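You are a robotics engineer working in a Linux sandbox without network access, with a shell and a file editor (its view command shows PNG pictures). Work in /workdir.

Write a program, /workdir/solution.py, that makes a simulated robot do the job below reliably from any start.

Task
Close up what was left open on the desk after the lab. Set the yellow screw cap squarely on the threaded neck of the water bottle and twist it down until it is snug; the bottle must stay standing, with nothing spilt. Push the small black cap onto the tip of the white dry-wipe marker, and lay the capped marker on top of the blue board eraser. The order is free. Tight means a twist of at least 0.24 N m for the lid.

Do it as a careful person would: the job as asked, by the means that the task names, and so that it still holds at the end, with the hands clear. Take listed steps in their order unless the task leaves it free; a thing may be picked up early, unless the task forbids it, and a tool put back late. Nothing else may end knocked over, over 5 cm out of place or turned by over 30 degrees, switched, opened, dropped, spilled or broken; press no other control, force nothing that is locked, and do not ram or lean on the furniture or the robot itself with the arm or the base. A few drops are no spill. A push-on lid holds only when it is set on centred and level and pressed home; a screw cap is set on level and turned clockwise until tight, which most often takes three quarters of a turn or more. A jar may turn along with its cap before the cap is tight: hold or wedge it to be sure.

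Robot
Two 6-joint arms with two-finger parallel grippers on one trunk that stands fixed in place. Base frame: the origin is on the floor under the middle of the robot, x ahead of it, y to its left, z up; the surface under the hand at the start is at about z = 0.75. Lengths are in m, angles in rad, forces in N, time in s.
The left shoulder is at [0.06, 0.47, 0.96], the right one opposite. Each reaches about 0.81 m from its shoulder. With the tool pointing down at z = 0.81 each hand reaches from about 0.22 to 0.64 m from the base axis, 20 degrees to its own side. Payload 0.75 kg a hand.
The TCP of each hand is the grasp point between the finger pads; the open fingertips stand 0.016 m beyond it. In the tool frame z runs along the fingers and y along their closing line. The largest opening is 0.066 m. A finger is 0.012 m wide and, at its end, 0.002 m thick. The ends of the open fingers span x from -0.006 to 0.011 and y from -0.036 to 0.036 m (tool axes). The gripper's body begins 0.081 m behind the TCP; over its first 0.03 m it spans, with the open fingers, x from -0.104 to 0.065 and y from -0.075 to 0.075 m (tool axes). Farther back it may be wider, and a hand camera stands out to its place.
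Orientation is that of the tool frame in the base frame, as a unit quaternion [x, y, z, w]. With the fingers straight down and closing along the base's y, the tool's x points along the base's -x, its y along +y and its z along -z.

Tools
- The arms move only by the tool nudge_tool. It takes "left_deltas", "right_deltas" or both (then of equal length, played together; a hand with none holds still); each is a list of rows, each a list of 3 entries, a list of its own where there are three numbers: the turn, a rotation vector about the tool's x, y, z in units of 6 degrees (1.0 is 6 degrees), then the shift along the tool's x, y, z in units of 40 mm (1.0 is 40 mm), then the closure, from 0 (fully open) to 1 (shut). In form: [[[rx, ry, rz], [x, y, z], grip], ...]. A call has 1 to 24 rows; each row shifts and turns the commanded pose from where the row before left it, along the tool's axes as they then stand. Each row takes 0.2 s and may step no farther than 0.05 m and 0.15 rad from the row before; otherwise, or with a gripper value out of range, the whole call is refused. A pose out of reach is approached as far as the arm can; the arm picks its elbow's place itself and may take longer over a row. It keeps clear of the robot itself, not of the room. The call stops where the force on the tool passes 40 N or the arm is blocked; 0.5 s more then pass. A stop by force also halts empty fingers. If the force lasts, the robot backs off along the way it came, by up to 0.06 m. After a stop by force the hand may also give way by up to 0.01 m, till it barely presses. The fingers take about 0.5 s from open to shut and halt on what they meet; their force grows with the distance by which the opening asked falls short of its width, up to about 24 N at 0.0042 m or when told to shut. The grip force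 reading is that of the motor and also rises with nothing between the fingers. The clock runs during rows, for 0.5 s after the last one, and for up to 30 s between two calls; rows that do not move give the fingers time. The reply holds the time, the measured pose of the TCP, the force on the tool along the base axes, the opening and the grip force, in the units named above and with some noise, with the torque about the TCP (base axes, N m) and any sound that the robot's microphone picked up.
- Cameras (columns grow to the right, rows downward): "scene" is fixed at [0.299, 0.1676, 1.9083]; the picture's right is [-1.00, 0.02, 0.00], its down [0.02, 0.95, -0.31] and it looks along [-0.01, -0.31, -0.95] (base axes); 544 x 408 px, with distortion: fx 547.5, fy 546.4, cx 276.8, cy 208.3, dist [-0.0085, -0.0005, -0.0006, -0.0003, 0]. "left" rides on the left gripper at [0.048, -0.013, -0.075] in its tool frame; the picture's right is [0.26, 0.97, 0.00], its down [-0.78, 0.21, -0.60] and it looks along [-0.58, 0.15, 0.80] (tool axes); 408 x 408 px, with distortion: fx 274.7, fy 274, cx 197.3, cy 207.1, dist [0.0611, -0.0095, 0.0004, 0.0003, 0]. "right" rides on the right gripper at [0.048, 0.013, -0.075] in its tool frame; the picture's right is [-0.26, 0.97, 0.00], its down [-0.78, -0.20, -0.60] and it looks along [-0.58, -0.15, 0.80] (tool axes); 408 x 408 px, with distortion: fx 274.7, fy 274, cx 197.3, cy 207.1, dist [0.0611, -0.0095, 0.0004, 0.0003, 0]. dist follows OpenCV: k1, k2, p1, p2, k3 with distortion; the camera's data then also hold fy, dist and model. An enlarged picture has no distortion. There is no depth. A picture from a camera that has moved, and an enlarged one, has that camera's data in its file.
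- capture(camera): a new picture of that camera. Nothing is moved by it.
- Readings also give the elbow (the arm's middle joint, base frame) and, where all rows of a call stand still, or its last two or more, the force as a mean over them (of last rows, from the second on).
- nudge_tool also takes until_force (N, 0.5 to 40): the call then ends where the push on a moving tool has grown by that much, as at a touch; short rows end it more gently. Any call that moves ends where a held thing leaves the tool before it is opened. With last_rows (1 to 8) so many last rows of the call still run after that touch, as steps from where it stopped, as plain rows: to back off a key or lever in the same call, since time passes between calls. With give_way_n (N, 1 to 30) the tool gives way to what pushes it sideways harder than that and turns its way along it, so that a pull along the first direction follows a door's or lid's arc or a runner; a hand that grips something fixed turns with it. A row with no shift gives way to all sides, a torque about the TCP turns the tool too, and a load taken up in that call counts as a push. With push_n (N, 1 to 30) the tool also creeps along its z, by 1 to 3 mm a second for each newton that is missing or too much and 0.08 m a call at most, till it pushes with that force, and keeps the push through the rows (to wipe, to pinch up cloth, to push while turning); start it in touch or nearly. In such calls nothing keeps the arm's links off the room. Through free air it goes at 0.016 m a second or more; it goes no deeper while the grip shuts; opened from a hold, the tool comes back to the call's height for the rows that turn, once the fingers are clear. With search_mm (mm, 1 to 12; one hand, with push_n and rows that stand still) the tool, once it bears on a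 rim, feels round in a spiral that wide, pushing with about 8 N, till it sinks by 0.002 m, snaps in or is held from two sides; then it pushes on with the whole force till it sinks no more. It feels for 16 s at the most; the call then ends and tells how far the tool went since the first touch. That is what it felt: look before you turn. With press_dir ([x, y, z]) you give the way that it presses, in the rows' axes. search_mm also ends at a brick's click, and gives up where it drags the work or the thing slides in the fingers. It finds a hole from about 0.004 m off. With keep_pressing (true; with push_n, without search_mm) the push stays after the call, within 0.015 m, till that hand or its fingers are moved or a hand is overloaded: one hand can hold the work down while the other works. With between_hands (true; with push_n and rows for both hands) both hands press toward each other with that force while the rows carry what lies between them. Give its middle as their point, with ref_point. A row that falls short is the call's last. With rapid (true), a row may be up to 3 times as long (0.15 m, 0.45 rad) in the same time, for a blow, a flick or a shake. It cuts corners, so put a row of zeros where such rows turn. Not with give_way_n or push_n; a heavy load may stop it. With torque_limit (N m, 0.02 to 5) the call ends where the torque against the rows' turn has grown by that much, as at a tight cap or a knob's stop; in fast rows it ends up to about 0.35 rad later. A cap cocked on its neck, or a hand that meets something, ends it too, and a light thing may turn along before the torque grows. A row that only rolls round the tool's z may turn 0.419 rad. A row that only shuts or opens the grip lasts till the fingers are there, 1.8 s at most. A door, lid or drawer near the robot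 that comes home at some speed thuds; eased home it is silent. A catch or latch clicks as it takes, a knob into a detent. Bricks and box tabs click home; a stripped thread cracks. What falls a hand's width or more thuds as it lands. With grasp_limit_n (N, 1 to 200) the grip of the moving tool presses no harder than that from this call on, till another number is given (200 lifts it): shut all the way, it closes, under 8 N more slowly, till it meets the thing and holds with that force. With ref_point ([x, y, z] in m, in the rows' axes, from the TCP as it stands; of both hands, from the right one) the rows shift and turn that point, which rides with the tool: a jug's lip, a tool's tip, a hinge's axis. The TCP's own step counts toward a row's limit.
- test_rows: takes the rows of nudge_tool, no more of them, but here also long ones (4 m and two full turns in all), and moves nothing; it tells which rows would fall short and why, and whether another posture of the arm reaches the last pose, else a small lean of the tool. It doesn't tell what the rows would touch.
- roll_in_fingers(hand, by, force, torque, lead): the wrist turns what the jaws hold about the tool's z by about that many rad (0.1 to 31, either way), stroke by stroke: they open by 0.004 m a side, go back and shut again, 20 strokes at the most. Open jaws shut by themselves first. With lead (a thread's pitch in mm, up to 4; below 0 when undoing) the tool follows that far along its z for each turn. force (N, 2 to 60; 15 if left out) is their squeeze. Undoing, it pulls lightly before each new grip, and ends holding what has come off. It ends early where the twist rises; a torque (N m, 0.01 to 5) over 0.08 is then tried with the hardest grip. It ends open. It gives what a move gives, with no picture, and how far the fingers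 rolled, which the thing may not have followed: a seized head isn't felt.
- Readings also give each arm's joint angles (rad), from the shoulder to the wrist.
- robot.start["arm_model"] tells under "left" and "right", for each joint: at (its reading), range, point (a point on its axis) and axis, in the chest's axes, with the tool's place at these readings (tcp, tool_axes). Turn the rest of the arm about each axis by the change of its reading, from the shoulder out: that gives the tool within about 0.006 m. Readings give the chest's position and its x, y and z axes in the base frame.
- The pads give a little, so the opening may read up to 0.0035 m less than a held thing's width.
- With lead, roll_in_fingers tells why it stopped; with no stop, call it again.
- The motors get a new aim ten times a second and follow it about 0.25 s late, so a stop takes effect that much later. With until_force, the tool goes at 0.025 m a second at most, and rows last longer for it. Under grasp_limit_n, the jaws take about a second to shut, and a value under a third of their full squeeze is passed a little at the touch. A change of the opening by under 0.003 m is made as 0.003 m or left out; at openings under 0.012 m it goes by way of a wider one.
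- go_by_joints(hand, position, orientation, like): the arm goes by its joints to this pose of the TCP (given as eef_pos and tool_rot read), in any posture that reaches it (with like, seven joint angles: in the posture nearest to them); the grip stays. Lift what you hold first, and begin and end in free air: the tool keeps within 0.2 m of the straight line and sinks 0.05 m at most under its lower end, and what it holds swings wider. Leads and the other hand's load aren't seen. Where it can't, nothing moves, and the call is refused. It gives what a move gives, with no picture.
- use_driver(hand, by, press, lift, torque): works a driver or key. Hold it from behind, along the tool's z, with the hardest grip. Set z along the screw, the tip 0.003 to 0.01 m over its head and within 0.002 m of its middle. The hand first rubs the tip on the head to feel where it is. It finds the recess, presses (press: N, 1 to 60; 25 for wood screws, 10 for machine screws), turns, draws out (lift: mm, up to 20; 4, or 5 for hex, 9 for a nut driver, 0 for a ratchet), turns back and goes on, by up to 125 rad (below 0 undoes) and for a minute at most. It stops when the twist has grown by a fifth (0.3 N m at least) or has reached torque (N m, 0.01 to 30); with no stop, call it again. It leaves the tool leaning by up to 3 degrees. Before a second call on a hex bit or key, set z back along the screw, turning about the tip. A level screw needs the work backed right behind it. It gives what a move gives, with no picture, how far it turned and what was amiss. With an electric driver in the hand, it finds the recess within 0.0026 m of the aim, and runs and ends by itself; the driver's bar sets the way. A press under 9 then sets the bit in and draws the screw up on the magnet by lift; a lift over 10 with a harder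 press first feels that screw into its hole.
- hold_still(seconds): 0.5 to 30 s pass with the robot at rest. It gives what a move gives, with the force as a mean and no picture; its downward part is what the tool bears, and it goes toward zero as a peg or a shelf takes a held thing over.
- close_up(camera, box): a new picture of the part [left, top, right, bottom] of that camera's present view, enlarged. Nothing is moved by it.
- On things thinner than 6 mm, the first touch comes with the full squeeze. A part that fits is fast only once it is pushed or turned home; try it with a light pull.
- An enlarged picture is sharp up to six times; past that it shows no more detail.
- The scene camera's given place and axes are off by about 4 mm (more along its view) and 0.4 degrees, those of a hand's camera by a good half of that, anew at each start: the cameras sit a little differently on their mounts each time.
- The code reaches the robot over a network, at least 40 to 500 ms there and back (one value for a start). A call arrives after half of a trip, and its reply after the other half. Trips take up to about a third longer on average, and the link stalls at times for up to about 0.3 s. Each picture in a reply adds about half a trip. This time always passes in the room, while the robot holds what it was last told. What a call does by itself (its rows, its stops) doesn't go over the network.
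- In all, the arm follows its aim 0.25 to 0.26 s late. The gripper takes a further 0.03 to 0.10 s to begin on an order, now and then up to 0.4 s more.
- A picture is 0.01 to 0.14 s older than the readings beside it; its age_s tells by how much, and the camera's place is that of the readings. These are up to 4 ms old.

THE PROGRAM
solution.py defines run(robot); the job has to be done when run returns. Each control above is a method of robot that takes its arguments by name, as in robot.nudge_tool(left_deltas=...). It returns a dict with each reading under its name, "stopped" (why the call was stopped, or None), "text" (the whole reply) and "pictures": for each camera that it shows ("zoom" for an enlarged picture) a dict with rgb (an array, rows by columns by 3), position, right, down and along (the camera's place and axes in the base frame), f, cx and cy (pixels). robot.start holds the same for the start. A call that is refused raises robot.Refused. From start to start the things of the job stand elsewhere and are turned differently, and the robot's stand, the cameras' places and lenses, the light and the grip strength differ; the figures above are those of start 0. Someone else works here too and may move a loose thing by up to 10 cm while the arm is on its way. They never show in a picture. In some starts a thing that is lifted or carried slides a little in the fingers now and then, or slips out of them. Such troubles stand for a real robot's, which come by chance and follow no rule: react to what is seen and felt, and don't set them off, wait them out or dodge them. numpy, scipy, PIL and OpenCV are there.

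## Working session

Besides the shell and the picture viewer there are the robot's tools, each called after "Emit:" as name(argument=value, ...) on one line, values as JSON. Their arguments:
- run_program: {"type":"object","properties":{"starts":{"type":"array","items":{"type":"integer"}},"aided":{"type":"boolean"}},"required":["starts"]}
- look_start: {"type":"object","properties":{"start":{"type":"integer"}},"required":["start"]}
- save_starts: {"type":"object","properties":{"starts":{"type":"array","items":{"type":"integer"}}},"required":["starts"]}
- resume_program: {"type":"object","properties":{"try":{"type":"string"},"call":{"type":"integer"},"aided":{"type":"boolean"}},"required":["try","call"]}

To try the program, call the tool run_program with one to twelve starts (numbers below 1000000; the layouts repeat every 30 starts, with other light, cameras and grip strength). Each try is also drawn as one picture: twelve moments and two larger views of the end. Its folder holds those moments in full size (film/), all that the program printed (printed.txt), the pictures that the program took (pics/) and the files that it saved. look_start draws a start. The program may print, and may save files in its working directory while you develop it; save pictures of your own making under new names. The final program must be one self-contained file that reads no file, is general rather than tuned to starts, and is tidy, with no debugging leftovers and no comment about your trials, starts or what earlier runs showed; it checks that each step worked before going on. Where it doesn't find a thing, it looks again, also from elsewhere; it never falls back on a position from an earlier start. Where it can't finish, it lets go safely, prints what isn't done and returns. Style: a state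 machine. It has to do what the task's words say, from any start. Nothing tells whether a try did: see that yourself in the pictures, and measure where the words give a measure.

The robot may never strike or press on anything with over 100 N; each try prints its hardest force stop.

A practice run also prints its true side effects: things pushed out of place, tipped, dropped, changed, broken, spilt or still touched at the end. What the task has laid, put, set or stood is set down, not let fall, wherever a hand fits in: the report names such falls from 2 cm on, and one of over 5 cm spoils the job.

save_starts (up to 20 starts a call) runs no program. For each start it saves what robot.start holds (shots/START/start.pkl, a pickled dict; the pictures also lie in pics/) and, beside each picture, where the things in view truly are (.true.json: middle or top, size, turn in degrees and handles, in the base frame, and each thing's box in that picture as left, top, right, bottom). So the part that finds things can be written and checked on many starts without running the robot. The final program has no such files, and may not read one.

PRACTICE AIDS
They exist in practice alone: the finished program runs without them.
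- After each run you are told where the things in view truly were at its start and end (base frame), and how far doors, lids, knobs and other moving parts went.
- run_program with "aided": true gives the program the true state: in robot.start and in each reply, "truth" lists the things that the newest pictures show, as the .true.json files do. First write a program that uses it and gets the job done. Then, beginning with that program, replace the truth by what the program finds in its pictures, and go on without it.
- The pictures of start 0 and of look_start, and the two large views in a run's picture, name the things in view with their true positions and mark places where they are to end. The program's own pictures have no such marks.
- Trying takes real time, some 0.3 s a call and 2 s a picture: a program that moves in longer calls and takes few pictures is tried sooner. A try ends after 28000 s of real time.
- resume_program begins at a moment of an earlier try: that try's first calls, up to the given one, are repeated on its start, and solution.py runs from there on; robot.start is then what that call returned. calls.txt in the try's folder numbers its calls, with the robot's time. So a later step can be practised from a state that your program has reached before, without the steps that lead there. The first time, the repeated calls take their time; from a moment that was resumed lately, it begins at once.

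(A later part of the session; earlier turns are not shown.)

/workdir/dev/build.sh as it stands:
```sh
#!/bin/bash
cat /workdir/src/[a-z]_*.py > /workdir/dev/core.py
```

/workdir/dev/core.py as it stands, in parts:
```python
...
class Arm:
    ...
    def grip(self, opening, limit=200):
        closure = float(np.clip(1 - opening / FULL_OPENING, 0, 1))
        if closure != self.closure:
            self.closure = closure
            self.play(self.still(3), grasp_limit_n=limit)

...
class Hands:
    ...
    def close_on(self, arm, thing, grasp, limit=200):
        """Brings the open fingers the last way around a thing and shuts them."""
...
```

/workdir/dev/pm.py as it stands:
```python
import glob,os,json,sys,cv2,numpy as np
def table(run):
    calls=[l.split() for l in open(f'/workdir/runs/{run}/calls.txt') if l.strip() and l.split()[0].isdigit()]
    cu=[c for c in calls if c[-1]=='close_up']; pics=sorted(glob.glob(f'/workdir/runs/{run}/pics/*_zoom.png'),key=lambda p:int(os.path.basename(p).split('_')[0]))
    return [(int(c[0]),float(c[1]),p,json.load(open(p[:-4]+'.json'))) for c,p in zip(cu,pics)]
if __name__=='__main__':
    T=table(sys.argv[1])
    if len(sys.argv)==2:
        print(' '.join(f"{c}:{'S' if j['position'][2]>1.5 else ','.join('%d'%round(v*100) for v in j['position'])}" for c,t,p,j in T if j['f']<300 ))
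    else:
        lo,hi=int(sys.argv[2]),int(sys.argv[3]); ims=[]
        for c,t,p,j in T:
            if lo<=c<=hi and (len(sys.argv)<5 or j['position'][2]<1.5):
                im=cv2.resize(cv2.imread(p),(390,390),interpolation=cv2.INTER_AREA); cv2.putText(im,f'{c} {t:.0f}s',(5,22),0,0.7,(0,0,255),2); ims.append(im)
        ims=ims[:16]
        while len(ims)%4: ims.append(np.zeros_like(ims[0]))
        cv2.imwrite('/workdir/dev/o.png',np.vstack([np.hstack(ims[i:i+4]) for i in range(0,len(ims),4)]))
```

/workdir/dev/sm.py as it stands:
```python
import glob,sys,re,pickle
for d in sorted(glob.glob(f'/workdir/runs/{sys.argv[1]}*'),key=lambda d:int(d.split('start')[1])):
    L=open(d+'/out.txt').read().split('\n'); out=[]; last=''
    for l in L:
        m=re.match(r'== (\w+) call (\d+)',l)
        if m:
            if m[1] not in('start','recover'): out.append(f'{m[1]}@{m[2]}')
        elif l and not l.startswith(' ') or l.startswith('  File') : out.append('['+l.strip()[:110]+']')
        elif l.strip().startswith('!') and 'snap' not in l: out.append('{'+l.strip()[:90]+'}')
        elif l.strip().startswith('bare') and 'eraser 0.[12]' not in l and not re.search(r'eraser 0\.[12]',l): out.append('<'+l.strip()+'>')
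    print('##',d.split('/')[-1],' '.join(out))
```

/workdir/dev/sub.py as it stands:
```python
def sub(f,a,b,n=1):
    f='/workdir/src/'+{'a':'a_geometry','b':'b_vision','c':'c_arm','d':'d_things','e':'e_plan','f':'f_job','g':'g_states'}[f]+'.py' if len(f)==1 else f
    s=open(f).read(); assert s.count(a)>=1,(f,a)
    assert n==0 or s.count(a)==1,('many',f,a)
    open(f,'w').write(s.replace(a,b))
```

Emit:
run_program(starts=[69,62,86,88], aided=true)

```text
start 69: the program ran to its end; ended at 645 s after 560 calls; force stops 0; side effects: none; picture: runs/041_start69/film.png
truly, at the start (base frame, m): dry-wipe marker middle [0.541, -0.073, 0.758], turned -45.0 degrees; board eraser middle [0.278, -0.207, 0.764], turned 167.0 degrees; water bottle middle [0.402, -0.24, 0.856], turned 32.0 degrees; microphone mute key middle [0.264, -0.539, 0.925], slid to -0.0 (shut 0.0, open 0.002); microphone head middle [0.264, -0.539, 0.87], turned to -0.0 degrees (shut 0.0, open 35.0); lid middle [0.241, -0.311, 0.756], turned -45.0 degrees
truly, at the end (base frame, m): dry-wipe marker middle [0.268, -0.205, 0.787], turned 77.0 degrees; board eraser middle [0.278, -0.208, 0.764], turned 166.0 degrees; water bottle middle [0.404, -0.239, 0.856], turned 24.0 degrees; lid middle [0.404, -0.239, 0.96], turned 67.0 degrees; microphone mute key middle [0.264, -0.539, 0.925], slid to -0.0 (shut 0.0, open 0.002); microphone head middle [0.264, -0.539, 0.87], turned to -0.0 degrees (shut 0.0, open 35.0); marker cap middle [0.214, -0.192, 0.788], turned -104.0 degrees; kit leaflet middle [0.386, -0.442, 0.751], its own corners [[0.296, -0.453, 0.75], [0.366, -0.531, 0.751], [0.476, -0.432, 0.75], [0.406, -0.354, 0.75]], 100% lying open; desk microphone middle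 [0.264, -0.539, 0.8], turned -45.0 degrees; phone home key middle [0.504, -0.433, 0.761], slid to -0.0 (shut 0.0, open 0.002); monitor screen middle [0.565, -0.657, 1.033], turned to -0.0 degrees (shut 0.0, open 15.0)
truly, parts that move: microphone mute key slides from 0 (shut) to 2 (open) mm: -0 at the start, -0 to -0 on the way, -0 at the end; microphone head turns from 0 (shut) to 35 (open) degrees: -0 at the start, -0 to -0 on the way, -0 at the end; monitor screen turns from 0 (shut) to 15 (open) degrees: -0 at the start, -0 to -0 on the way, -0 at the end; phone home key slides from 0 (shut) to 2 (open) mm: -0 at the start, -0 to -0 on the way, -0 at the end; top left desk drawer slides from 0 (shut) to 400 (open) mm: 0 at the start, 0 to 0 on the way, 0 at the end; blue car rear right wheel turns from 0 (shut) to 360 (open) degrees: 2.1 at the start, 2.1 to 2.1 on the way, 2.1 at the end; middle left desk drawer slides from 0 (shut) to 400 (open) mm: 0 at the start, 0 to 0 on the way, 0 at the end

start 62: the program ran to its end; ended at 491 s after 473 calls; force stops 0; side effects: none; picture: runs/041_start62/film.png
truly, at the start (base frame, m): dry-wipe marker middle [0.541, -0.073, 0.758], turned -45.0 degrees; board eraser middle [0.463, -0.254, 0.764], turned -98.0 degrees; water bottle middle [0.318, -0.365, 0.856], turned 115.0 degrees; microphone mute key middle [0.264, -0.539, 0.925], slid to -0.0 (shut 0.0, open 0.002); microphone head middle [0.264, -0.539, 0.87], turned to -0.0 degrees (shut 0.0, open 35.0); lid middle [0.241, -0.311, 0.756], turned -45.0 degrees
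truly, at the end (base frame, m): dry-wipe marker middle [0.461, -0.245, 0.787], turned -7.0 degrees; board eraser middle [0.462, -0.257, 0.764], turned -98.0 degrees; water bottle middle [0.318, -0.365, 0.856], turned 115.0 degrees; lid middle [0.318, -0.365, 0.96], turned 62.0 degrees; microphone mute key middle [0.264, -0.539, 0.925], slid to -0.0 (shut 0.0, open 0.002); microphone head middle [0.264, -0.539, 0.87], turned to -0.0 degrees (shut 0.0, open 35.0); kit leaflet middle [0.386, -0.442, 0.751], its own corners [[0.296, -0.453, 0.75], [0.366, -0.531, 0.751], [0.476, -0.432, 0.75], [0.406, -0.354, 0.75]], 100% lying open; marker cap middle [0.469, -0.19, 0.786], turned -5.0 degrees; desk microphone middle [0.264, -0.539, 0.8], turned -45.0 degrees; phone home key middle [0.504, -0.433, 0.761], slid to -0.0 (shut 0.0, open 0.002)
truly, parts that move: microphone mute key slides from 0 (shut) to 2 (open) mm: -0 at the start, -0 to -0 on the way, -0 at the end; microphone head turns from 0 (shut) to 35 (open) degrees: -0 at the start, -0 to -0 on the way, -0 at the end; monitor screen turns from 0 (shut) to 15 (open) degrees: -0 at the start, -0 to -0 on the way, -0 at the end; phone home key slides from 0 (shut) to 2 (open) mm: -0 at the start, -0 to -0 on the way, -0 at the end; top left desk drawer slides from 0 (shut) to 400 (open) mm: 0 at the start, 0 to 0 on the way, 0 at the end; blue car rear right wheel turns from 0 (shut) to 360 (open) degrees: 2.1 at the start, 2.1 to 2.1 on the way, 2.1 at the end; middle left desk drawer slides from 0 (shut) to 400 (open) mm: 0 at the start, 0 to 0 on the way, 0 at the end

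start 86: the program ran to its end; ended at 596 s after 509 calls; force stops 0; side effects: none; picture: runs/041_start86/film.png
truly, at the start (base frame, m): dry-wipe marker middle [0.541, -0.073, 0.758], turned -45.0 degrees; board eraser middle [0.273, -0.212, 0.764], turned -32.0 degrees; water bottle middle [0.453, -0.249, 0.856], turned 111.0 degrees; microphone mute key middle [0.264, -0.54, 0.925], slid to -0.0 (shut 0.0, open 0.002); microphone head middle [0.264, -0.54, 0.87], turned to -0.0 degrees (shut 0.0, open 35.0); lid middle [0.24, -0.311, 0.756], turned -45.0 degrees; monitor screen middle [0.565, -0.657, 1.033], turned to -0.0 degrees (shut 0.0, open 15.0); kit leaflet middle [0.386, -0.443, 0.751], its own corners [[0.296, -0.453, 0.75], [0.366, -0.531, 0.751], [0.476, -0.432, 0.75], [0.406, -0.354, 0.75]], 100% lying open; desk microphone middle [0.264, -0.54, 0.8], turned -45.0 degrees; phone home key middle [0.503, -0.433, 0.761], slid to -0.0 (shut 0.0, open 0.002)
truly, at the end (base frame, m): dry-wipe marker middle [0.283, -0.217, 0.787], turned -122.0 degrees; board eraser middle [0.275, -0.213, 0.764], turned -32.0 degrees; water bottle middle [0.452, -0.25, 0.856], turned 109.0 degrees; lid middle [0.452, -0.25, 0.96], turned 60.0 degrees; microphone mute key middle [0.264, -0.54, 0.925], slid to -0.0 (shut 0.0, open 0.002); microphone head middle [0.264, -0.54, 0.87], turned to -0.0 degrees (shut 0.0, open 35.0); marker cap middle [0.33, -0.247, 0.788], turned -122.0 degrees; kit leaflet middle [0.386, -0.443, 0.751], its own corners [[0.296, -0.453, 0.75], [0.366, -0.531, 0.751], [0.476, -0.432, 0.75], [0.406, -0.354, 0.75]], 100% lying open; desk microphone middle [0.264, -0.54, 0.8], turned -45.0 degrees; phone home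 key middle [0.503, -0.433, 0.761], slid to -0.0 (shut 0.0, open 0.002)
truly, parts that move: microphone mute key slides from 0 (shut) to 2 (open) mm: -0 at the start, -0 to -0 on the way, -0 at the end; microphone head turns from 0 (shut) to 35 (open) degrees: -0 at the start, -0 to -0 on the way, -0 at the end; monitor screen turns from 0 (shut) to 15 (open) degrees: -0 at the start, -0 to -0 on the way, -0 at the end; phone home key slides from 0 (shut) to 2 (open) mm: -0 at the start, -0 to -0 on the way, -0 at the end; top left desk drawer slides from 0 (shut) to 400 (open) mm: 0 at the start, 0 to 0 on the way, 0 at the end; blue car rear right wheel turns from 0 (shut) to 360 (open) degrees: 2.1 at the start, 2.1 to 2.1 on the way, 2.1 at the end; middle left desk drawer slides from 0 (shut) to 400 (open) mm: 0 at the start, 0 to 0 on the way, 0 at the end

start 88: the program ran to its end; ended at 538 s after 500 calls; force stops 0; side effects: none; picture: runs/041_start88/film.png
truly, at the start (base frame, m): dry-wipe marker middle [0.541, -0.073, 0.758], turned -45.0 degrees; board eraser middle [0.339, -0.078, 0.764], turned -140.0 degrees; water bottle middle [0.252, -0.422, 0.856], turned 117.0 degrees; microphone head middle [0.264, -0.54, 0.87], turned to -0.0 degrees (shut 0.0, open 35.0); monitor screen middle [0.565, -0.657, 1.033], turned to -0.0 degrees (shut 0.0, open 15.0); desk microphone middle [0.264, -0.54, 0.8], turned -45.0 degrees; microphone cord middle [0.398, -0.617, 0.781]; kit leaflet middle [0.386, -0.443, 0.751], its own corners [[0.296, -0.453, 0.75], [0.366, -0.531, 0.751], [0.476, -0.432, 0.75], [0.406, -0.354, 0.75]], 100% lying open; phone home key middle [0.503, -0.433, 0.761], slid to -0.0 (shut 0.0, open 0.002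); white bottle cap middle [0.301, -0.654, 0.76], turned -45.0 degrees; pen middle [0.534, -0.489, 0.765], turned -42.0 degrees; paper scrap middle [0.38, -0.663, 0.751], its own corners [[0.349, -0.644, 0.751], [0.374, -0.698, 0.751], [0.41, -0.681, 0.751], [0.385, -0.627, 0.75]], 100% lying open; lid middle [0.24, -0.311, 0.756], turned -45.0 degrees; mobile phone middle [0.55, -0.479, 0.755], turned -45.0 degrees; microphone plug middle [0.509, -0.707, 0.775], turned -45.0 degrees; monitor middle [0.598, -0.689, 0.902], turned -45.0 degrees
truly, at the end (base frame, m): dry-wipe marker middle [0.332, -0.087, 0.787], turned -51.0 degrees; board eraser middle [0.339, -0.079, 0.764], turned -140.0 degrees; water bottle middle [0.252, -0.421, 0.856], turned 117.0 degrees; lid middle [0.252, -0.421, 0.96], turned 28.0 degrees; microphone mute key middle [0.264, -0.54, 0.925], slid to -0.0 (shut 0.0, open 0.002); microphone head middle [0.264, -0.54, 0.87], turned to -0.0 degrees (shut 0.0, open 35.0); marker cap middle [0.289, -0.121, 0.788], turned 129.0 degrees; kit leaflet middle [0.386, -0.443, 0.751], its own corners [[0.296, -0.453, 0.75], [0.366, -0.531, 0.751], [0.476, -0.432, 0.75], [0.406, -0.354, 0.75]], 100% lying open; desk microphone middle [0.264, -0.54, 0.8], turned -45.0 degrees; phone home key middle [0.503, -0.433, 0.761], slid to -0.0 (shut 0.0, open 0.002); monitor screen middle [0.565, -0.657, 1.033], turned to -0.0 degrees (shut 0.0, open 15.0)
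truly, parts that move: microphone head turns from 0 (shut) to 35 (open) degrees: -0 at the start, -0 to -0 on the way, -0 at the end; monitor screen turns from 0 (shut) to 15 (open) degrees: -0 at the start, -0 to -0 on the way, -0 at the end; phone home key slides from 0 (shut) to 2 (open) mm: -0 at the start, -0 to -0 on the way, -0 at the end; top left desk drawer slides from 0 (shut) to 400 (open) mm: 0 at the start, 0 to 0 on the way, 0 at the end; blue car rear right wheel turns from 0 (shut) to 360 (open) degrees: 2.1 at the start, 2.1 to 2.1 on the way, 2.1 at the end; middle left desk drawer slides from 0 (shut) to 400 (open) mm: 0 at the start, 0 to 0 on the way, 0 at the end; microphone mute key slides from 0 (shut) to 2 (open) mm: -0 at the start, -0 to -0 on the way, -0 at the end
```

```bash
cd /workdir/dev; python sm.py 041 | cut -c1-600; for s in 69 62; do awk '/CROWD/{f=1} f{print; n++} n>24{exit}' ../runs/041_start$s/out.txt | cut -c1-200; done
```

```text
## 041_start62 survey@6 [CROWD None] lay_down@20 stand_up@60 set_cap_on@87 press_cap@137 lay_on_eraser@155 shift_bottle@187 steady_bottle@276 set_lid_on@304 screw_lid@342 shift_bottle@384 survey@463 finish@472 end@473
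## 041_start69 survey@8 [CROWD [ 0.24 -0.25  0.75]] lay_down@24 [lay_down: the fingers did not close on the eraser as expected] survey@41 lay_down@58 stand_up@100 set_cap_on@136 press_cap@193 lay_down@213 lay_on_eraser@247 shift_bottle@286 [shift_bottle: the bottle slides in the fingers] survey@314 shift_bottle@326 steady_bottle@385 set_lid_on@408 screw_lid@439 shift_bottle@487 survey@550 finish@559 end@560
## 041_start86 survey@8 [CROWD [ 0.25 -0.27  0.75]] lay_down@22 [lay_down: the fingers did not close on the eraser as expected] survey@43 lay_down@58 stand_up@90 set_cap_on@128 press_cap@183 lay_on_eraser@198 shift_bottle@237 steady_bottle@309 set_lid_on@339 screw_lid@383 shift_bottle@430 survey@499 finish@508 end@509
## 041_start88 survey@8 [CROWD None] lay_down@22 stand_up@55 set_cap_on@84 press_cap@129 lay_on_eraser@150 shift_bottle@197 steady_bottle@289 set_lid_on@318 screw_lid@352 shift_bottle@400 survey@490 finish@499 end@500
CROWD [ 0.24 -0.25  0.75]
== lay_down call 24 t 37.5 real 50
   eraser pick p[0.267, -0.193, 0.782] lean0 az-13 q[ 2.1 -0.   0.7 -2. ] | put p[0.235, -0.249, 0.782] lean0 az-13 q[ 2.4 -0.   0.5 -2. ]
      look 29 right True [-0.92  0.02  0.03] [0.08 0.07 0.06]
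      fit 30 fit_resting [0.03 0.17 0.  ] [0.  0.  0.5] 0.78 0.92
      look 33 right True [ 0.08  0.33 -0.41] [-0.01 -0.14  0.1 ]
      fit 34 fit_resting [-0.23  0.05  0.  ] [ 0.    0.   -0.07] 0.77 0.92
      settle True in 2 37 err [0.17 0.   0.45] [-0.19 -0.04 -0.33] F [3.0, 3.5, 7.3] T [-0.29, 0.26, -0.02] w 0.0608
      grip 38 0.0312 30.6
lay_down: the fingers did not close on the eraser as expected
== recover call 38 t 56.2 real 67
== survey call 41 t 60.0 real 71
      look 44 right True [ 0.44 -0.19  0.36] [ 0.01  0.07 -0.05]
      look 46 right True [ 0.1  -0.12 -0.14] [-0.06  0.05  0.03]
      look 48 right True [ 0.24 -0.1   0.36] [-0.09  0.08  0.  ]
      look 50 right False [0. 0. 0.] [0. 0. 0.]
      platform 0.17303912249556402
      found bottle [ 395.33 -226.67  856.5 ] tilt 0.0 az 0
      found eraser [ 271.08 -193.81  764.  ] tilt 0.0 az 0
      found screw cap [ 232.99 -297.76  756.5 ] tilt 0.0 az 0
      found marker [534.25 -58.8  758.5 ] tilt 90.0 az 45
      found marker cap [ 375.1  -113.22  767.  ] tilt 0.0 az 0
      look 52 right True [ 0.03 -0.22  0.16] [ 0.04 -0.08 -0.03]
      fit 53 fit_resting [-0.35 -0.26  0.  ] [ 0.  0. -0.] 1.00 0.96
      fit 53 fit_resting [-0.  0.  0.] [ 0.  0. -0.] 1.00 0.95
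CROWD None
== lay_down call 20 t 33.4 real 43
   marker pick p[0.529, -0.091, 0.77] lean15 az45 q[ 1.   0.   0.9 -0.1] | put p[0.295, -0.224, 0.77] lean15 az0 q[ 2.3 -0.5  0.4  1.4]
      look 24 right True [ 0.73 -0.31 -0.13] [ 0.12 -0.08 -0.02]
      fit 25 fit_resting [0.49 1.03 0.  ] [ 0.    0.   -0.04] 1.00 0.89
      look 28 right True [ 0.08 -0.14 -0.13] [ 0.03 -0.01  0.02]
      fit 29 fit_resting [ 0.04 -0.11  0.  ] [0.   0.   0.01] 1.00 0.95
      settle True in 10 40 err [-0.2  -0.18  0.86] [-0.3   0.31  0.02] F [-8.5, -6.8, 2.9] T [-0.2, 0.35, 0.02] w 0.033
      grip 41 0.0156 32.9
      fit 43 fit_in_hand [0.12 0.33 0.5 ] [-0.34  0.33 -0.24] 0.70 0.99
      in hand True moved [-0.3  -0.11  0.08] [0.06 0.48 0.23] middle [542.98 -76.32 795.37] tilt 91.5 az 45
      truth marker [0.539, -0.073, 0.795] yaw -46.0 tilt 91 [0.783, 0.808] 
      look 46 right True [-0.49 -0.7  -0.41] [0.09 0.08 0.15]
      fit 47 fit_in_hand [ 0.06  0.   -0.24] [ 0.   -0.09 -0.14] 0.71 0.96
      in hand True moved [-0.01 -0.15  0.15] [ 0.04 -0.09  0.13] middle [ 321.07 -222.45  811.58] tilt 89.2 az -0
      truth marker [0.318, -0.22, 0.812] yaw -89.0 tilt 89 [0.799, 0.825] 
      hover True in 3 50 err [2.24 1.75 5.42] [ 0.63 -0.44  0.11] F [-0.6, -0.6, -2.8] T [-0.34, 0.09, -0.14] w 0.0156
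      truth marker [0.314, -0.22, 0.758] yaw -89.0 tilt 90 [0.747, 0.77] 
      believed [ 317.36 -222.97  758.5 ]
      look 59 right True [-0.08 -0.02  0.16] [-0.08  0.04 -0.09]
      fit 60 fit_resting [0.24 0.13 0.  ] [0.   0.   0.35] 0.92 0.90
== stand_up call 60 t 77.9 real 96
   marker pick p[0.312, -0.223, 0.766] lean35 az-180 q[1.7 0.3 1.3 0.4] | put p[0.314, -0.217, 0.806] lean55 az-75 q[ 1.6 -0.6  1.6  2.6]
      look 63 right True [-0.34 -0.05 -0.1 ] [ 0.   -0.14 -0.01]
      fit 64 fit_resting [-1.76 -0.07  0.  ] [ 0.    0.   -0.05] 1.00 0.76
```

```bash
cd /workdir; grep -h "grip" runs/041_start86/out.txt | head -1; grep -h "eraser pick" runs/041_start86/out.txt; python - <<'E'
import sys; sys.path.insert(0,'dev')
from pm import *
ims=[]
for run,cs in (('041_start69',(30,34)),('041_start86',range(24,36))):
    for c,t,p,j in table(run):
        if c in cs and j['position'][2]<1.5 and (j['f']>283 or run=='041_start69'): ims.append(p)
T=table('041_start69'); ims+=[p for c,t,p,j in T if 380<c<408 and j['position'][1]>-0.05 and j['position'][2]<1.2][:2]
ims=[cv2.resize(cv2.imread(p),(520,520)) for p in ims][:6]
while len(ims)<6: ims.append(np.zeros_like(ims[0]))
cv2.imwrite('dev/o.png',np.vstack([np.hstack(ims[:3]),np.hstack(ims[3:])]))
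E
```

```text
      grip 40 0.0328 19.9
   eraser pick p[0.27, -0.223, 0.775] lean0 az-32 q[ 2.2 -0.   0.6 -1.7] | put p[0.242, -0.271, 0.775] lean0 az-32 q[ 2.4 -0.   0.5 -1.8]
```

View /workdir/dev/o.png

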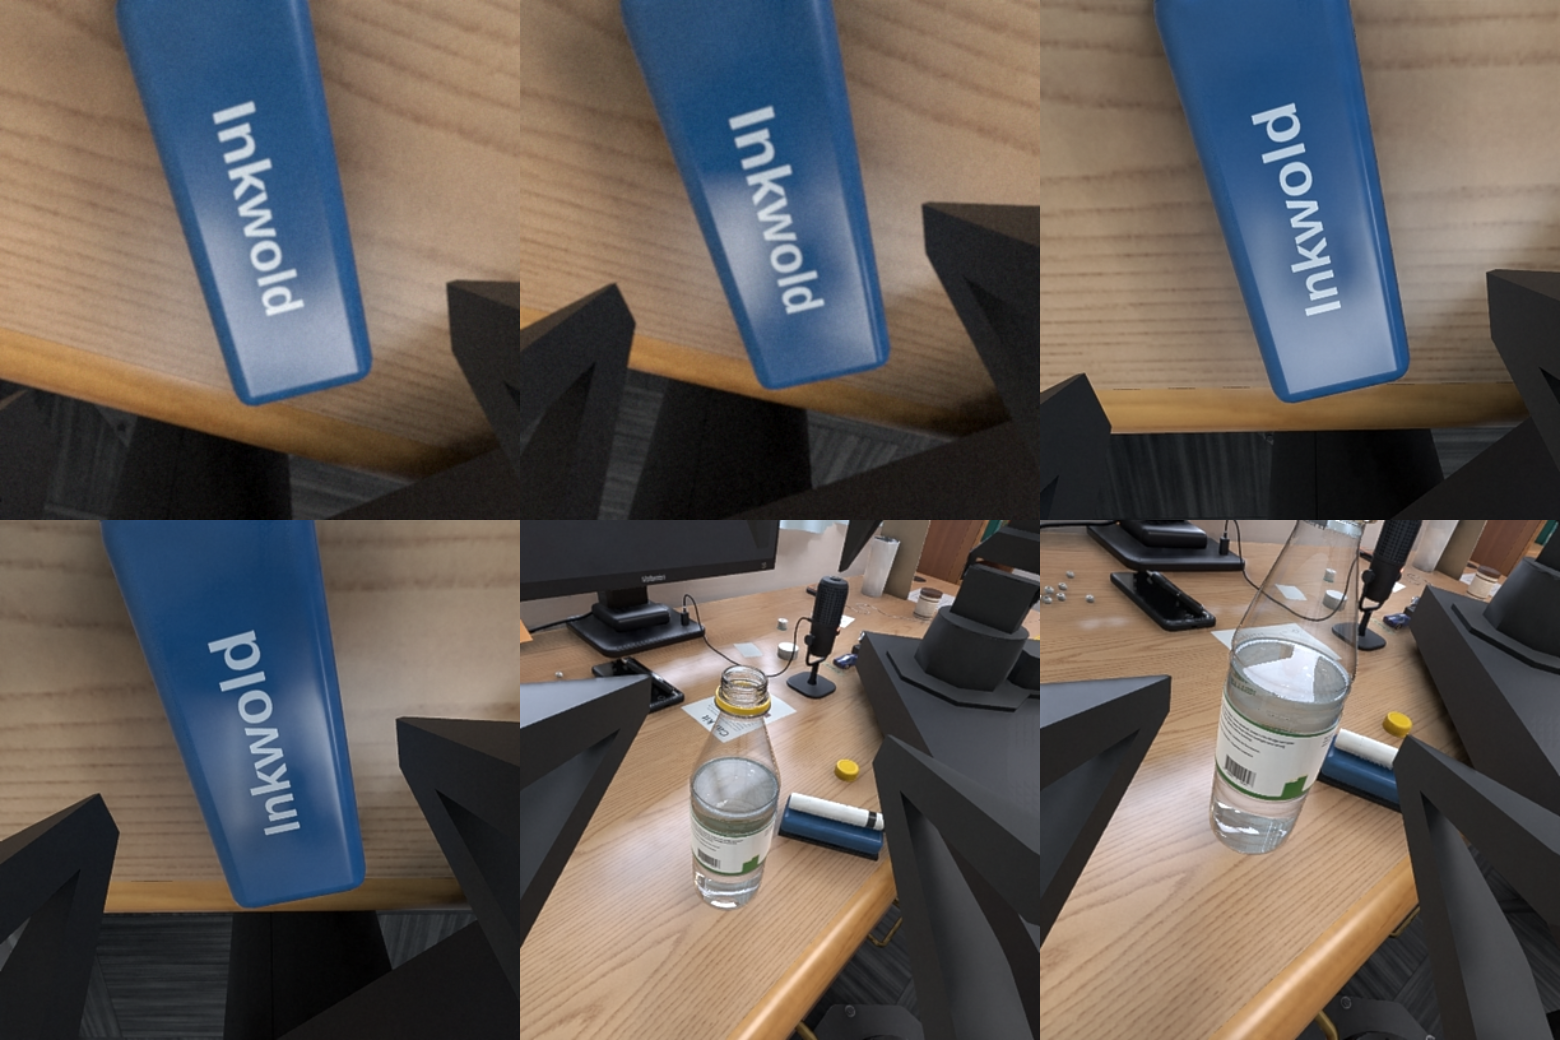

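```bash
cd /workdir/dev; grep -n "close_on\|limit" ../src/*.py; python - <<'E'
from sub import sub
sub('f','def close_on(self, arm, thing, grasp, limit=200):','def close_on(self, arm, thing, grasp):')
sub('f','        arm.grip(0, limit)\n','        arm.grip(0, LIGHT_GRIP if thing is self.eraser else FULL_GRIP)\n')
sub('c','def grip(self, opening, limit=200):','def grip(self, opening, limit=FULL_GRIP):')
sub('c','FULL_OPENING = 0.066\n','FULL_OPENING = 0.066\nLIGHT_GRIP, FULL_GRIP = 6, 200\n')
E
bash build.sh
```

```text
../src/c_arm.py:30:    for limits in HAND_BOXES.reshape(-1, 3, 2):
../src/c_arm.py:31:        steps = [np.linspace(low, high, int((high - low) / 0.016) + 2) for low, high in limits]
../src/c_arm.py:33:        points.append(grid[np.any(np.isclose(grid, limits[:, 0]) | np.isclose(grid, limits[:, 1]), 1)])
../src/c_arm.py:270:    def grip(self, opening, limit=200):
../src/c_arm.py:274:            self.play(self.still(3), grasp_limit_n=limit)
../src/f_job.py:227:    def close_on(self, arm, thing, grasp, limit=200):
../src/f_job.py:232:        arm.grip(0, limit)
../src/f_job.py:245:        self.close_on(arm, thing, grasp)
../src/g_states.py:379:        self.close_on(arm, self.bottle, grasp)
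../src/g_states.py:402:        self.close_on(arm, bottle, grasp)
```

Emit:
run_program(starts=[69,86,60], aided=true)

```text
start 69: the program ran to its end; ended at 740 s after 634 calls; force stops 0; side effects: none; picture: runs/042_start69/film.png
truly, at the start (base frame, m): dry-wipe marker middle [0.541, -0.073, 0.758], turned -45.0 degrees; board eraser middle [0.278, -0.207, 0.764], turned 167.0 degrees; water bottle middle [0.402, -0.24, 0.856], turned 32.0 degrees; microphone mute key middle [0.264, -0.539, 0.925], slid to -0.0 (shut 0.0, open 0.002); microphone head middle [0.264, -0.539, 0.87], turned to -0.0 degrees (shut 0.0, open 35.0); lid middle [0.241, -0.311, 0.756], turned -45.0 degrees
truly, at the end (base frame, m): dry-wipe marker middle [0.268, -0.208, 0.787], turned 78.0 degrees; board eraser middle [0.278, -0.208, 0.764], turned 167.0 degrees; water bottle middle [0.403, -0.24, 0.856], turned 36.0 degrees; lid middle [0.403, -0.24, 0.96], turned 73.0 degrees; microphone mute key middle [0.264, -0.539, 0.925], slid to -0.0 (shut 0.0, open 0.002); microphone head middle [0.264, -0.539, 0.87], turned to -0.0 degrees (shut 0.0, open 35.0); marker cap middle [0.214, -0.197, 0.788], turned -102.0 degrees; kit leaflet middle [0.386, -0.442, 0.751], its own corners [[0.296, -0.453, 0.75], [0.366, -0.531, 0.751], [0.476, -0.432, 0.75], [0.406, -0.354, 0.75]], 100% lying open; desk microphone middle [0.264, -0.539, 0.8], turned -45.0 degrees; phone home key middle [0.504, -0.433, 0.761], slid to -0.0 (shut 0.0, open 0.002); monitor screen middle [0.565, -0.657, 1.033], turned to -0.0 degrees (shut 0.0, open 15.0)
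truly, parts that move: microphone mute key slides from 0 (shut) to 2 (open) mm: -0 at the start, -0 to -0 on the way, -0 at the end; microphone head turns from 0 (shut) to 35 (open) degrees: -0 at the start, -0 to -0 on the way, -0 at the end; monitor screen turns from 0 (shut) to 15 (open) degrees: -0 at the start, -0 to -0 on the way, -0 at the end; phone home key slides from 0 (shut) to 2 (open) mm: -0 at the start, -0 to -0 on the way, -0 at the end; top left desk drawer slides from 0 (shut) to 400 (open) mm: 0 at the start, 0 to 0 on the way, 0 at the end; blue car rear right wheel turns from 0 (shut) to 360 (open) degrees: 2.1 at the start, 2.1 to 2.1 on the way, 2.1 at the end; middle left desk drawer slides from 0 (shut) to 400 (open) mm: 0 at the start, 0 to 0 on the way, 0 at the end

start 86: the program ran to its end; ended at 618 s after 536 calls; force stops 0; side effects: none; picture: runs/042_start86/film.png
truly, at the start (base frame, m): dry-wipe marker middle [0.541, -0.073, 0.758], turned -45.0 degrees; board eraser middle [0.273, -0.212, 0.764], turned -32.0 degrees; water bottle middle [0.453, -0.249, 0.856], turned 111.0 degrees; microphone mute key middle [0.264, -0.54, 0.925], slid to -0.0 (shut 0.0, open 0.002); microphone head middle [0.264, -0.54, 0.87], turned to -0.0 degrees (shut 0.0, open 35.0); lid middle [0.24, -0.311, 0.756], turned -45.0 degrees; monitor screen middle [0.565, -0.657, 1.033], turned to -0.0 degrees (shut 0.0, open 15.0); kit leaflet middle [0.386, -0.443, 0.751], its own corners [[0.296, -0.453, 0.75], [0.366, -0.531, 0.751], [0.476, -0.432, 0.75], [0.406, -0.354, 0.75]], 100% lying open; desk microphone middle [0.264, -0.54, 0.8], turned -45.0 degrees; phone home key middle [0.503, -0.433, 0.761], slid to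 -0.0 (shut 0.0, open 0.002)
truly, at the end (base frame, m): dry-wipe marker middle [0.267, -0.242, 0.787], turned -121.0 degrees; board eraser middle [0.261, -0.235, 0.764], turned -32.0 degrees; water bottle middle [0.454, -0.248, 0.856], turned 105.0 degrees; lid middle [0.454, -0.248, 0.96], turned 37.0 degrees; microphone mute key middle [0.264, -0.54, 0.925], slid to -0.0 (shut 0.0, open 0.002); microphone head middle [0.264, -0.54, 0.87], turned to -0.0 degrees (shut 0.0, open 35.0); marker cap middle [0.314, -0.272, 0.788], turned -122.0 degrees; kit leaflet middle [0.386, -0.443, 0.751], its own corners [[0.296, -0.453, 0.75], [0.366, -0.531, 0.751], [0.476, -0.432, 0.75], [0.406, -0.354, 0.75]], 100% lying open; desk microphone middle [0.264, -0.54, 0.8], turned -45.0 degrees; phone home key middle [0.503, -0.433, 0.761], slid to -0.0 (shut 0.0, open 0.002)
truly, parts that move: microphone mute key slides from 0 (shut) to 2 (open) mm: -0 at the start, -0 to -0 on the way, -0 at the end; microphone head turns from 0 (shut) to 35 (open) degrees: -0 at the start, -0 to -0 on the way, -0 at the end; monitor screen turns from 0 (shut) to 15 (open) degrees: -0 at the start, -0 to -0 on the way, -0 at the end; phone home key slides from 0 (shut) to 2 (open) mm: -0 at the start, -0 to -0 on the way, -0 at the end; top left desk drawer slides from 0 (shut) to 400 (open) mm: 0 at the start, 0 to 0 on the way, 0 at the end; blue car rear right wheel turns from 0 (shut) to 360 (open) degrees: 2.1 at the start, 2.1 to 2.1 on the way, 2.1 at the end; middle left desk drawer slides from 0 (shut) to 400 (open) mm: 0 at the start, 0 to 0 on the way, 0 at the end

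start 60: the program ran to its end; ended at 701 s after 570 calls; force stops 0; side effects: none; picture: runs/042_start60/film.png
truly, at the start (base frame, m): dry-wipe marker middle [0.541, -0.073, 0.758], turned -45.0 degrees; board eraser middle [0.289, -0.226, 0.764], turned 99.0 degrees; water bottle middle [0.316, -0.366, 0.856], turned -38.0 degrees; microphone mute key middle [0.264, -0.54, 0.925], slid to -0.0 (shut 0.0, open 0.002); microphone head middle [0.264, -0.54, 0.87], turned to -0.0 degrees (shut 0.0, open 35.0); lid middle [0.24, -0.311, 0.756], turned -45.0 degrees; desk microphone middle [0.264, -0.54, 0.8], turned -45.0 degrees; monitor screen middle [0.565, -0.657, 1.033], turned to -0.0 degrees (shut 0.0, open 15.0); kit leaflet middle [0.386, -0.443, 0.751], its own corners [[0.296, -0.453, 0.75], [0.366, -0.531, 0.751], [0.476, -0.432, 0.75], [0.406, -0.354, 0.75]], 100% lying open
truly, at the end (base frame, m): dry-wipe marker middle [0.325, -0.231, 0.787], turned 9.0 degrees; board eraser middle [0.325, -0.239, 0.764], turned 99.0 degrees; water bottle middle [0.313, -0.364, 0.856], turned -39.0 degrees; lid middle [0.313, -0.364, 0.96], turned 54.0 degrees; microphone mute key middle [0.264, -0.54, 0.925], slid to -0.0 (shut 0.0, open 0.002); microphone head middle [0.264, -0.54, 0.87], turned to -0.0 degrees (shut 0.0, open 35.0); marker cap middle [0.316, -0.177, 0.788], turned -171.0 degrees; kit leaflet middle [0.386, -0.443, 0.751], its own corners [[0.296, -0.453, 0.75], [0.366, -0.531, 0.751], [0.476, -0.432, 0.75], [0.406, -0.354, 0.75]], 100% lying open; desk microphone middle [0.264, -0.54, 0.8], turned -45.0 degrees; phone home key middle [0.503, -0.433, 0.761], slid to -0.0 (shut 0.0, open 0.002)
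truly, parts that move: microphone mute key slides from 0 (shut) to 2 (open) mm: -0 at the start, -0 to -0 on the way, -0 at the end; microphone head turns from 0 (shut) to 35 (open) degrees: -0 at the start, -0 to -0 on the way, -0 at the end; monitor screen turns from 0 (shut) to 15 (open) degrees: -0 at the start, -0 to -0 on the way, -0 at the end; phone home key slides from 0 (shut) to 2 (open) mm: -0 at the start, -0 to -0 on the way, -0 at the end; top left desk drawer slides from 0 (shut) to 400 (open) mm: 0 at the start, 0 to 0 on the way, 0 at the end; blue car rear right wheel turns from 0 (shut) to 360 (open) degrees: 2.1 at the start, 2.1 to 2.1 on the way, 2.1 at the end; middle left desk drawer slides from 0 (shut) to 400 (open) mm: 0 at the start, 0 to 0 on the way, 0 at the end
```

```bash
cd /workdir/dev; python sm.py 042 | cut -c1-700; for s in 69 86 60; do echo; echo $s; awk '/^== /{f=0} /== shift_eraser|CROWD/{f=1;n=0} /== lay_down/{if(!d){f=1;d=1}} f' ../runs/042_start$s/out.txt | grep -v "look " | cut -c1-170 | head -40; done
```

```text
## 042_start60 survey@6 [CROWD [ 0.34 -0.13  0.75]] lay_down@20 shift_bottle@54 steady_bottle@135 set_lid_on@157 screw_lid@191 shift_bottle@237 shift_eraser@320 lay_down@353 stand_up@392 set_cap_on@425 <bare 443 eraser 0.83 scene> [set_cap_on: the eraser has been moved] survey@454 set_cap_on@466 press_cap@506 lay_on_eraser@524 survey@560 finish@569 end@570
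## 042_start69 survey@8 [CROWD [ 0.24 -0.25  0.75]] lay_down@23 [lay_down: the fingers did not close on the eraser as expected] survey@39 lay_down@55 stand_up@98 set_cap_on@133 press_cap@211 lay_down@234 lay_on_eraser@266 shift_bottle@301 [shift_bottle: the bottle slides in the fingers] survey@325 shift_bottle@337 [shift_bottle: the bottle slides in the fingers] survey@367 shift_bottle@379 steady_bottle@441 set_lid_on@474 screw_lid@515 shift_bottle@563 survey@624 finish@633 end@634
## 042_start86 survey@8 [CROWD [ 0.25 -0.27  0.75]] lay_down@22 lay_down@58 stand_up@94 set_cap_on@129 press_cap@194 shift_eraser@213 lay_on_eraser@247 shift_bottle@286 steady_bottle@348 set_lid_on@372 screw_lid@404 shift_bottle@459 survey@526 finish@535 end@536

69
CROWD [ 0.24 -0.25  0.75]
== lay_down call 23 t 36.6 real 48
   eraser pick p[0.267, -0.193, 0.782] lean0 az-13 q[ 2.1 -0.   0.7 -2. ] | put p[0.235, -0.249, 0.782] lean0 az-13 q[ 2.4 -0.   0.5 -2. ]
      fit 29 fit_resting [-0.07  0.26  0.  ] [0.  0.  0.5] 0.77 0.93
      fit 33 fit_resting [-0.33  0.03  0.  ] [ 0.    0.   -0.07] 0.76 0.94
      settle True in 1 35 err [0.56 0.03 0.06] [-0.02  0.14 -0.09] F [-1.2, 0.3, 6.6] T [-0.1, -0.01, 0.04] w 0.0608
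      grip 36 0.0382 5.4
lay_down: the fingers did not close on the eraser as expected

86
CROWD [ 0.25 -0.27  0.75]
== lay_down call 22 t 35.7 real 48
   eraser pick p[0.27, -0.223, 0.775] lean0 az-32 q[ 2.2 -0.   0.6 -1.7] | put p[0.242, -0.271, 0.775] lean0 az-32 q[ 2.4 -0.   0.5 -1.8]
      fit 28 fit_resting [-0.25  0.39  0.  ] [ 0.    0.   -0.39] 0.78 0.93
      fit 32 fit_resting [-0.17  0.1   0.  ] [ 0.    0.   -0.08] 0.76 0.93
      settle True in 7 40 err [-0.38  0.82 -0.39] [-0.17  0.09  0.04] F [-6.9, -6.8, 2.3] T [0.22, -0.23, 0.07] w 0.0609
      grip 41 0.0391 3.7
      fit 43 fit_in_hand [ 0.61  0.62 -8.53] [-0.48 -0.55  0.26] 0.57 0.73
      in hand True moved [-0.   -0.94  8.53] [-0.12  0.72 -0.25] middle [ 275.73 -223.87  801.66] tilt 1.0 az 118
      truth eraser [0.275, -0.212, 0.81] yaw -32.0 tilt 0 [0.796, 0.824] 
      fit 47 fit_in_hand [ 0.07  0.26 -0.99] [0.09 0.16 0.07] 0.57 0.62
      in hand True moved [-0.02 -0.25  0.99] [-0.   -0.18 -0.07] middle [ 247.99 -271.47  811.51] tilt 0.6 az -164
      truth eraser [0.248, -0.261, 0.821] yaw -32.0 tilt 1 [0.806, 0.835] 
      hover True in 3 50 err [2.57 1.54 4.09] [ 0.7  -0.52  0.02] F [5.3, 4.3, -0.9] T [-0.16, 0.09, 0.07] w 0.0389
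      truth eraser [0.245, -0.264, 0.764] yaw -32.0 tilt 0 [0.75, 0.778] 
      believed [ 244.47 -275.7   764.  ]
      fit 58 fit_resting [ 0.13 -0.54  0.  ] [ 0.    0.   -0.24] 1.00 0.90
== shift_eraser call 213 t 256.9 real 319
   eraser pick p[0.242, -0.274, 0.782] lean0 az-32 q[ 2.4 -0.   0.5 -1.8] | put p[0.259, -0.244, 0.782] lean0 az-32 q[ 2.3 -0.   0.6 -1.7]
      fit 218 fit_resting [0.23 0.22 0.  ] [ 0.   0.  -0.1] 0.79 0.90
      fit 222 fit_resting [-0.3   0.24  0.  ] [ 0.    0.   -0.09] 0.76 0.88
      settle True in 6 229 err [-0.36 -0.1  -0.61] [-0.    0.14 -0.19] F [-6.7, -7.7, 2.0] T [0.2, -0.27, 0.11] w 0.0606
      grip 230 0.0391 4.4
      fit 232 fit_in_hand [-0.4  -0.13 -5.87] [ 0.4   0.66 -0.02] 0.56 0.48
      fit 232 fit_in_hand [-0.27  0.06 -1.73] [ 0.31  0.51 -0.04] 0.57 0.47
      fit 232 fit_in_hand [0.32 1.13 0.32] [0.4  0.45 0.13] 0.59 0.65
      fit 232 fit_in_hand [0.51 1.22 4.62] [0.34 0.17 0.06] 0.60 0.66
      in hand False moved [0. 0. 0.] [0. 0. 0.] middle [ 245.77 -276.28  814.44] tilt 0.7 az 179
      truth eraser [0.246, -0.264, 0.814] yaw -32.0 tilt 1 [0.799, 0.829] 
      fit 236 fit_in_hand [-0.45 -0.24 -5.81] [ 0.37  0.64 -0.06] 0.57 0.42
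      fit 236 fit_in_hand [ 0.27  0.99 -4.26] [ 0.34  0.53 -0.03] 0.59 0.74
      in hand True moved [-0.18 -1.03  9.26] [ 0.01 -0.63  0.02] middle [ 262.8  -247.23  801.17] tilt 0.5 az 9
      truth eraser [0.263, -0.236, 0.81] yaw -31.0 tilt 0 [0.796, 0.824] 
      hover True in 3 239 err [1.92 1.71 5.19] [ 0.66 -0.87 -0.08] F [4.7, 3.9, -2.7] T [-0.23, 0.11, 0.15] w 0.0389
      truth eraser [0.261, -0.235, 0.764] yaw -32.0 tilt 0 [0.75, 0.778] 
      believed [ 260.22 -246.56  764.  ]
      fit 247 fit_resting [ 0.37 -1.24  0.  ] [0.   0.   0.13] 1.00 0.92

60
CROWD [ 0.34 -0.13  0.75]
== lay_down call 20 t 36.6 real 45
   eraser pick p[0.29, -0.187, 0.775] lean0 az-81 q[ 2.  -0.   0.7 -0.8] | put p[0.338, -0.087, 0.775] lean0 az-81 q[ 1.5 -0.   0.9 -0.8]
      fit 26 fit_resting [ 0.15 -0.52  0.  ] [0.  0.  0.8] 0.52 0.52
      fit 30 fit_resting [-0.06 -0.17  0.  ] [ 0.    0.   -0.17] 0.53 0.51
      settle True in 2 33 err [-0.11 -0.12 -0.24] [ 0.03  0.06 -0.17] F [0.0, 1.6, 6.1] T [-0.36, 0.24, 0.07] w 0.061
      grip 34 0.0394 4.2
      fit 36 fit_in_hand [ 0.14 -0.03 -1.33] [0.03 0.02 0.03] 0.00 0.00
      fit 36 fit_in_hand [-0.01 -0.37 -3.35] [-0.46 -0.06 -0.  ] 0.34 0.19
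      fit 36 fit_in_hand [-0.13  0.18  0.37] [0.13 0.03 0.01] 0.35 0.23
      fit 36 fit_in_hand [-0.21  1.01  3.51] [1.22 0.19 0.01] 0.35 0.26
      in hand False moved [0. 0. 0.] [0. 0. 0.] middle [ 296.66 -226.87  810.14] tilt 0.3 az 137
      truth eraser [0.29, -0.22, 0.786] yaw 99.0 tilt 25 [0.75, 0.822] 
      fit 40 fit_in_hand [ 0.11  0.   -1.45] [0.15 0.04 0.02] 0.00 0.00
      fit 40 fit_in_hand [ 0.03 -0.46 -3.89] [-0.52 -0.07  0.  ] 0.34 0.09
      fit 40 fit_in_hand [-0.06 -0.03 -0.68] [-0.13 -0.03  0.03] 0.35 0.24
      fit 40 fit_in_hand [-0.11  0.69  2.59] [0.86 0.12 0.01] 0.36 0.19
      in hand False moved [0. 0. 0.] [0. 0. 0.] middle [ 345.16 -129.22  805.52] tilt 0.4 az 98
      truth eraser [0.338, -0.124, 0.783] yaw 98.0 tilt 21 [0.75, 0.816] 
      hover True in 4 44 err [1.59 2.29 6.35] [ 0.7  -0.49  0.09] F [0.6, -0.1, 1.1] T [0.3, -0.33, 0.02] w 0.0394
      truth eraser [0.338, -0.126, 0.764] yaw 99.0 tilt 0 [0.75, 0.778] 
      believed [ 344.1  -126.52  764.  ]
      fit 54 fit_resting [-0.9  -0.39  0.  ] [0.   0.   0.19] 1.00 0.78
== shift_eraser call 320 t 363.6 real 527
   eraser pick p[0.337, -0.088, 0.782] lean0 az-81 q[ 1.5 -0.   0.9 -0.8] | put p[0.307, -0.105, 0.782] lean0 az-81 q[ 1.7 -0.   0.9 -0.7]
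      fit 327 fit_resting [ 0.92 -0.9   0.  ] [ 0.    0.   -0.15] 0.55 0.71
      fit 331 fit_resting [ 0.61 -0.44  0.  ] [0.   0.   0.11] 0.54 0.50
      settle True in 2 334 err [ 0.16  0.64 -0.28] [-0.04 -0.15 -0.28] F [2.9, 2.1, 5.7] T [-0.32, 0.27, -0.02] w 0.061
      grip 335 0.0394 4.2
      fit 337 fit_in_hand [-0.7   0.49 -6.46] [ 1.34  0.22 -0.1 ] 0.35 0.48
      fit 337 fit_in_hand [-0.26  0.24 -2.8 ] [ 0.67  0.12 -0.05] 0.35 0.46
      fit 337 fit_in_hand [ 1.11  0.59 -1.27] [0.81 0.05 0.23] 0.36 0.78
      in hand True moved [-0.34 -1.25 11.26] [ 0.08 -0.81 -0.23] middle [ 344.07 -130.21  792.22] tilt 0.3 az -11
      truth eraser [0.337, -0.128, 0.804] yaw 99.0 tilt 1 [0.789, 0.818] 
      fit 341 fit_in_hand [ 0.21  0.17 -0.38] [ 0.26  0.02 -0.01] 0.36 0.78
      in hand True moved [-0.08 -0.23  0.38] [ 0.02 -0.26  0.  ] middle [ 316.13 -145.29  810.41] tilt 0.5 az 2
      truth eraser [0.308, -0.144, 0.821] yaw 99.0 tilt 1 [0.806, 0.836] 
      hover True in 4 345 err [0.26 1.1  3.13] [ 0.49 -0.02 -0.08] F [4.3, 7.1, 0.3] T [0.09, -0.12, 0.03] w 0.0392
      truth eraser [0.304, -0.146, 0.764] yaw 99.0 tilt 0 [0.75, 0.778] 
      believed [ 311.55 -146.99  764.  ]
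```

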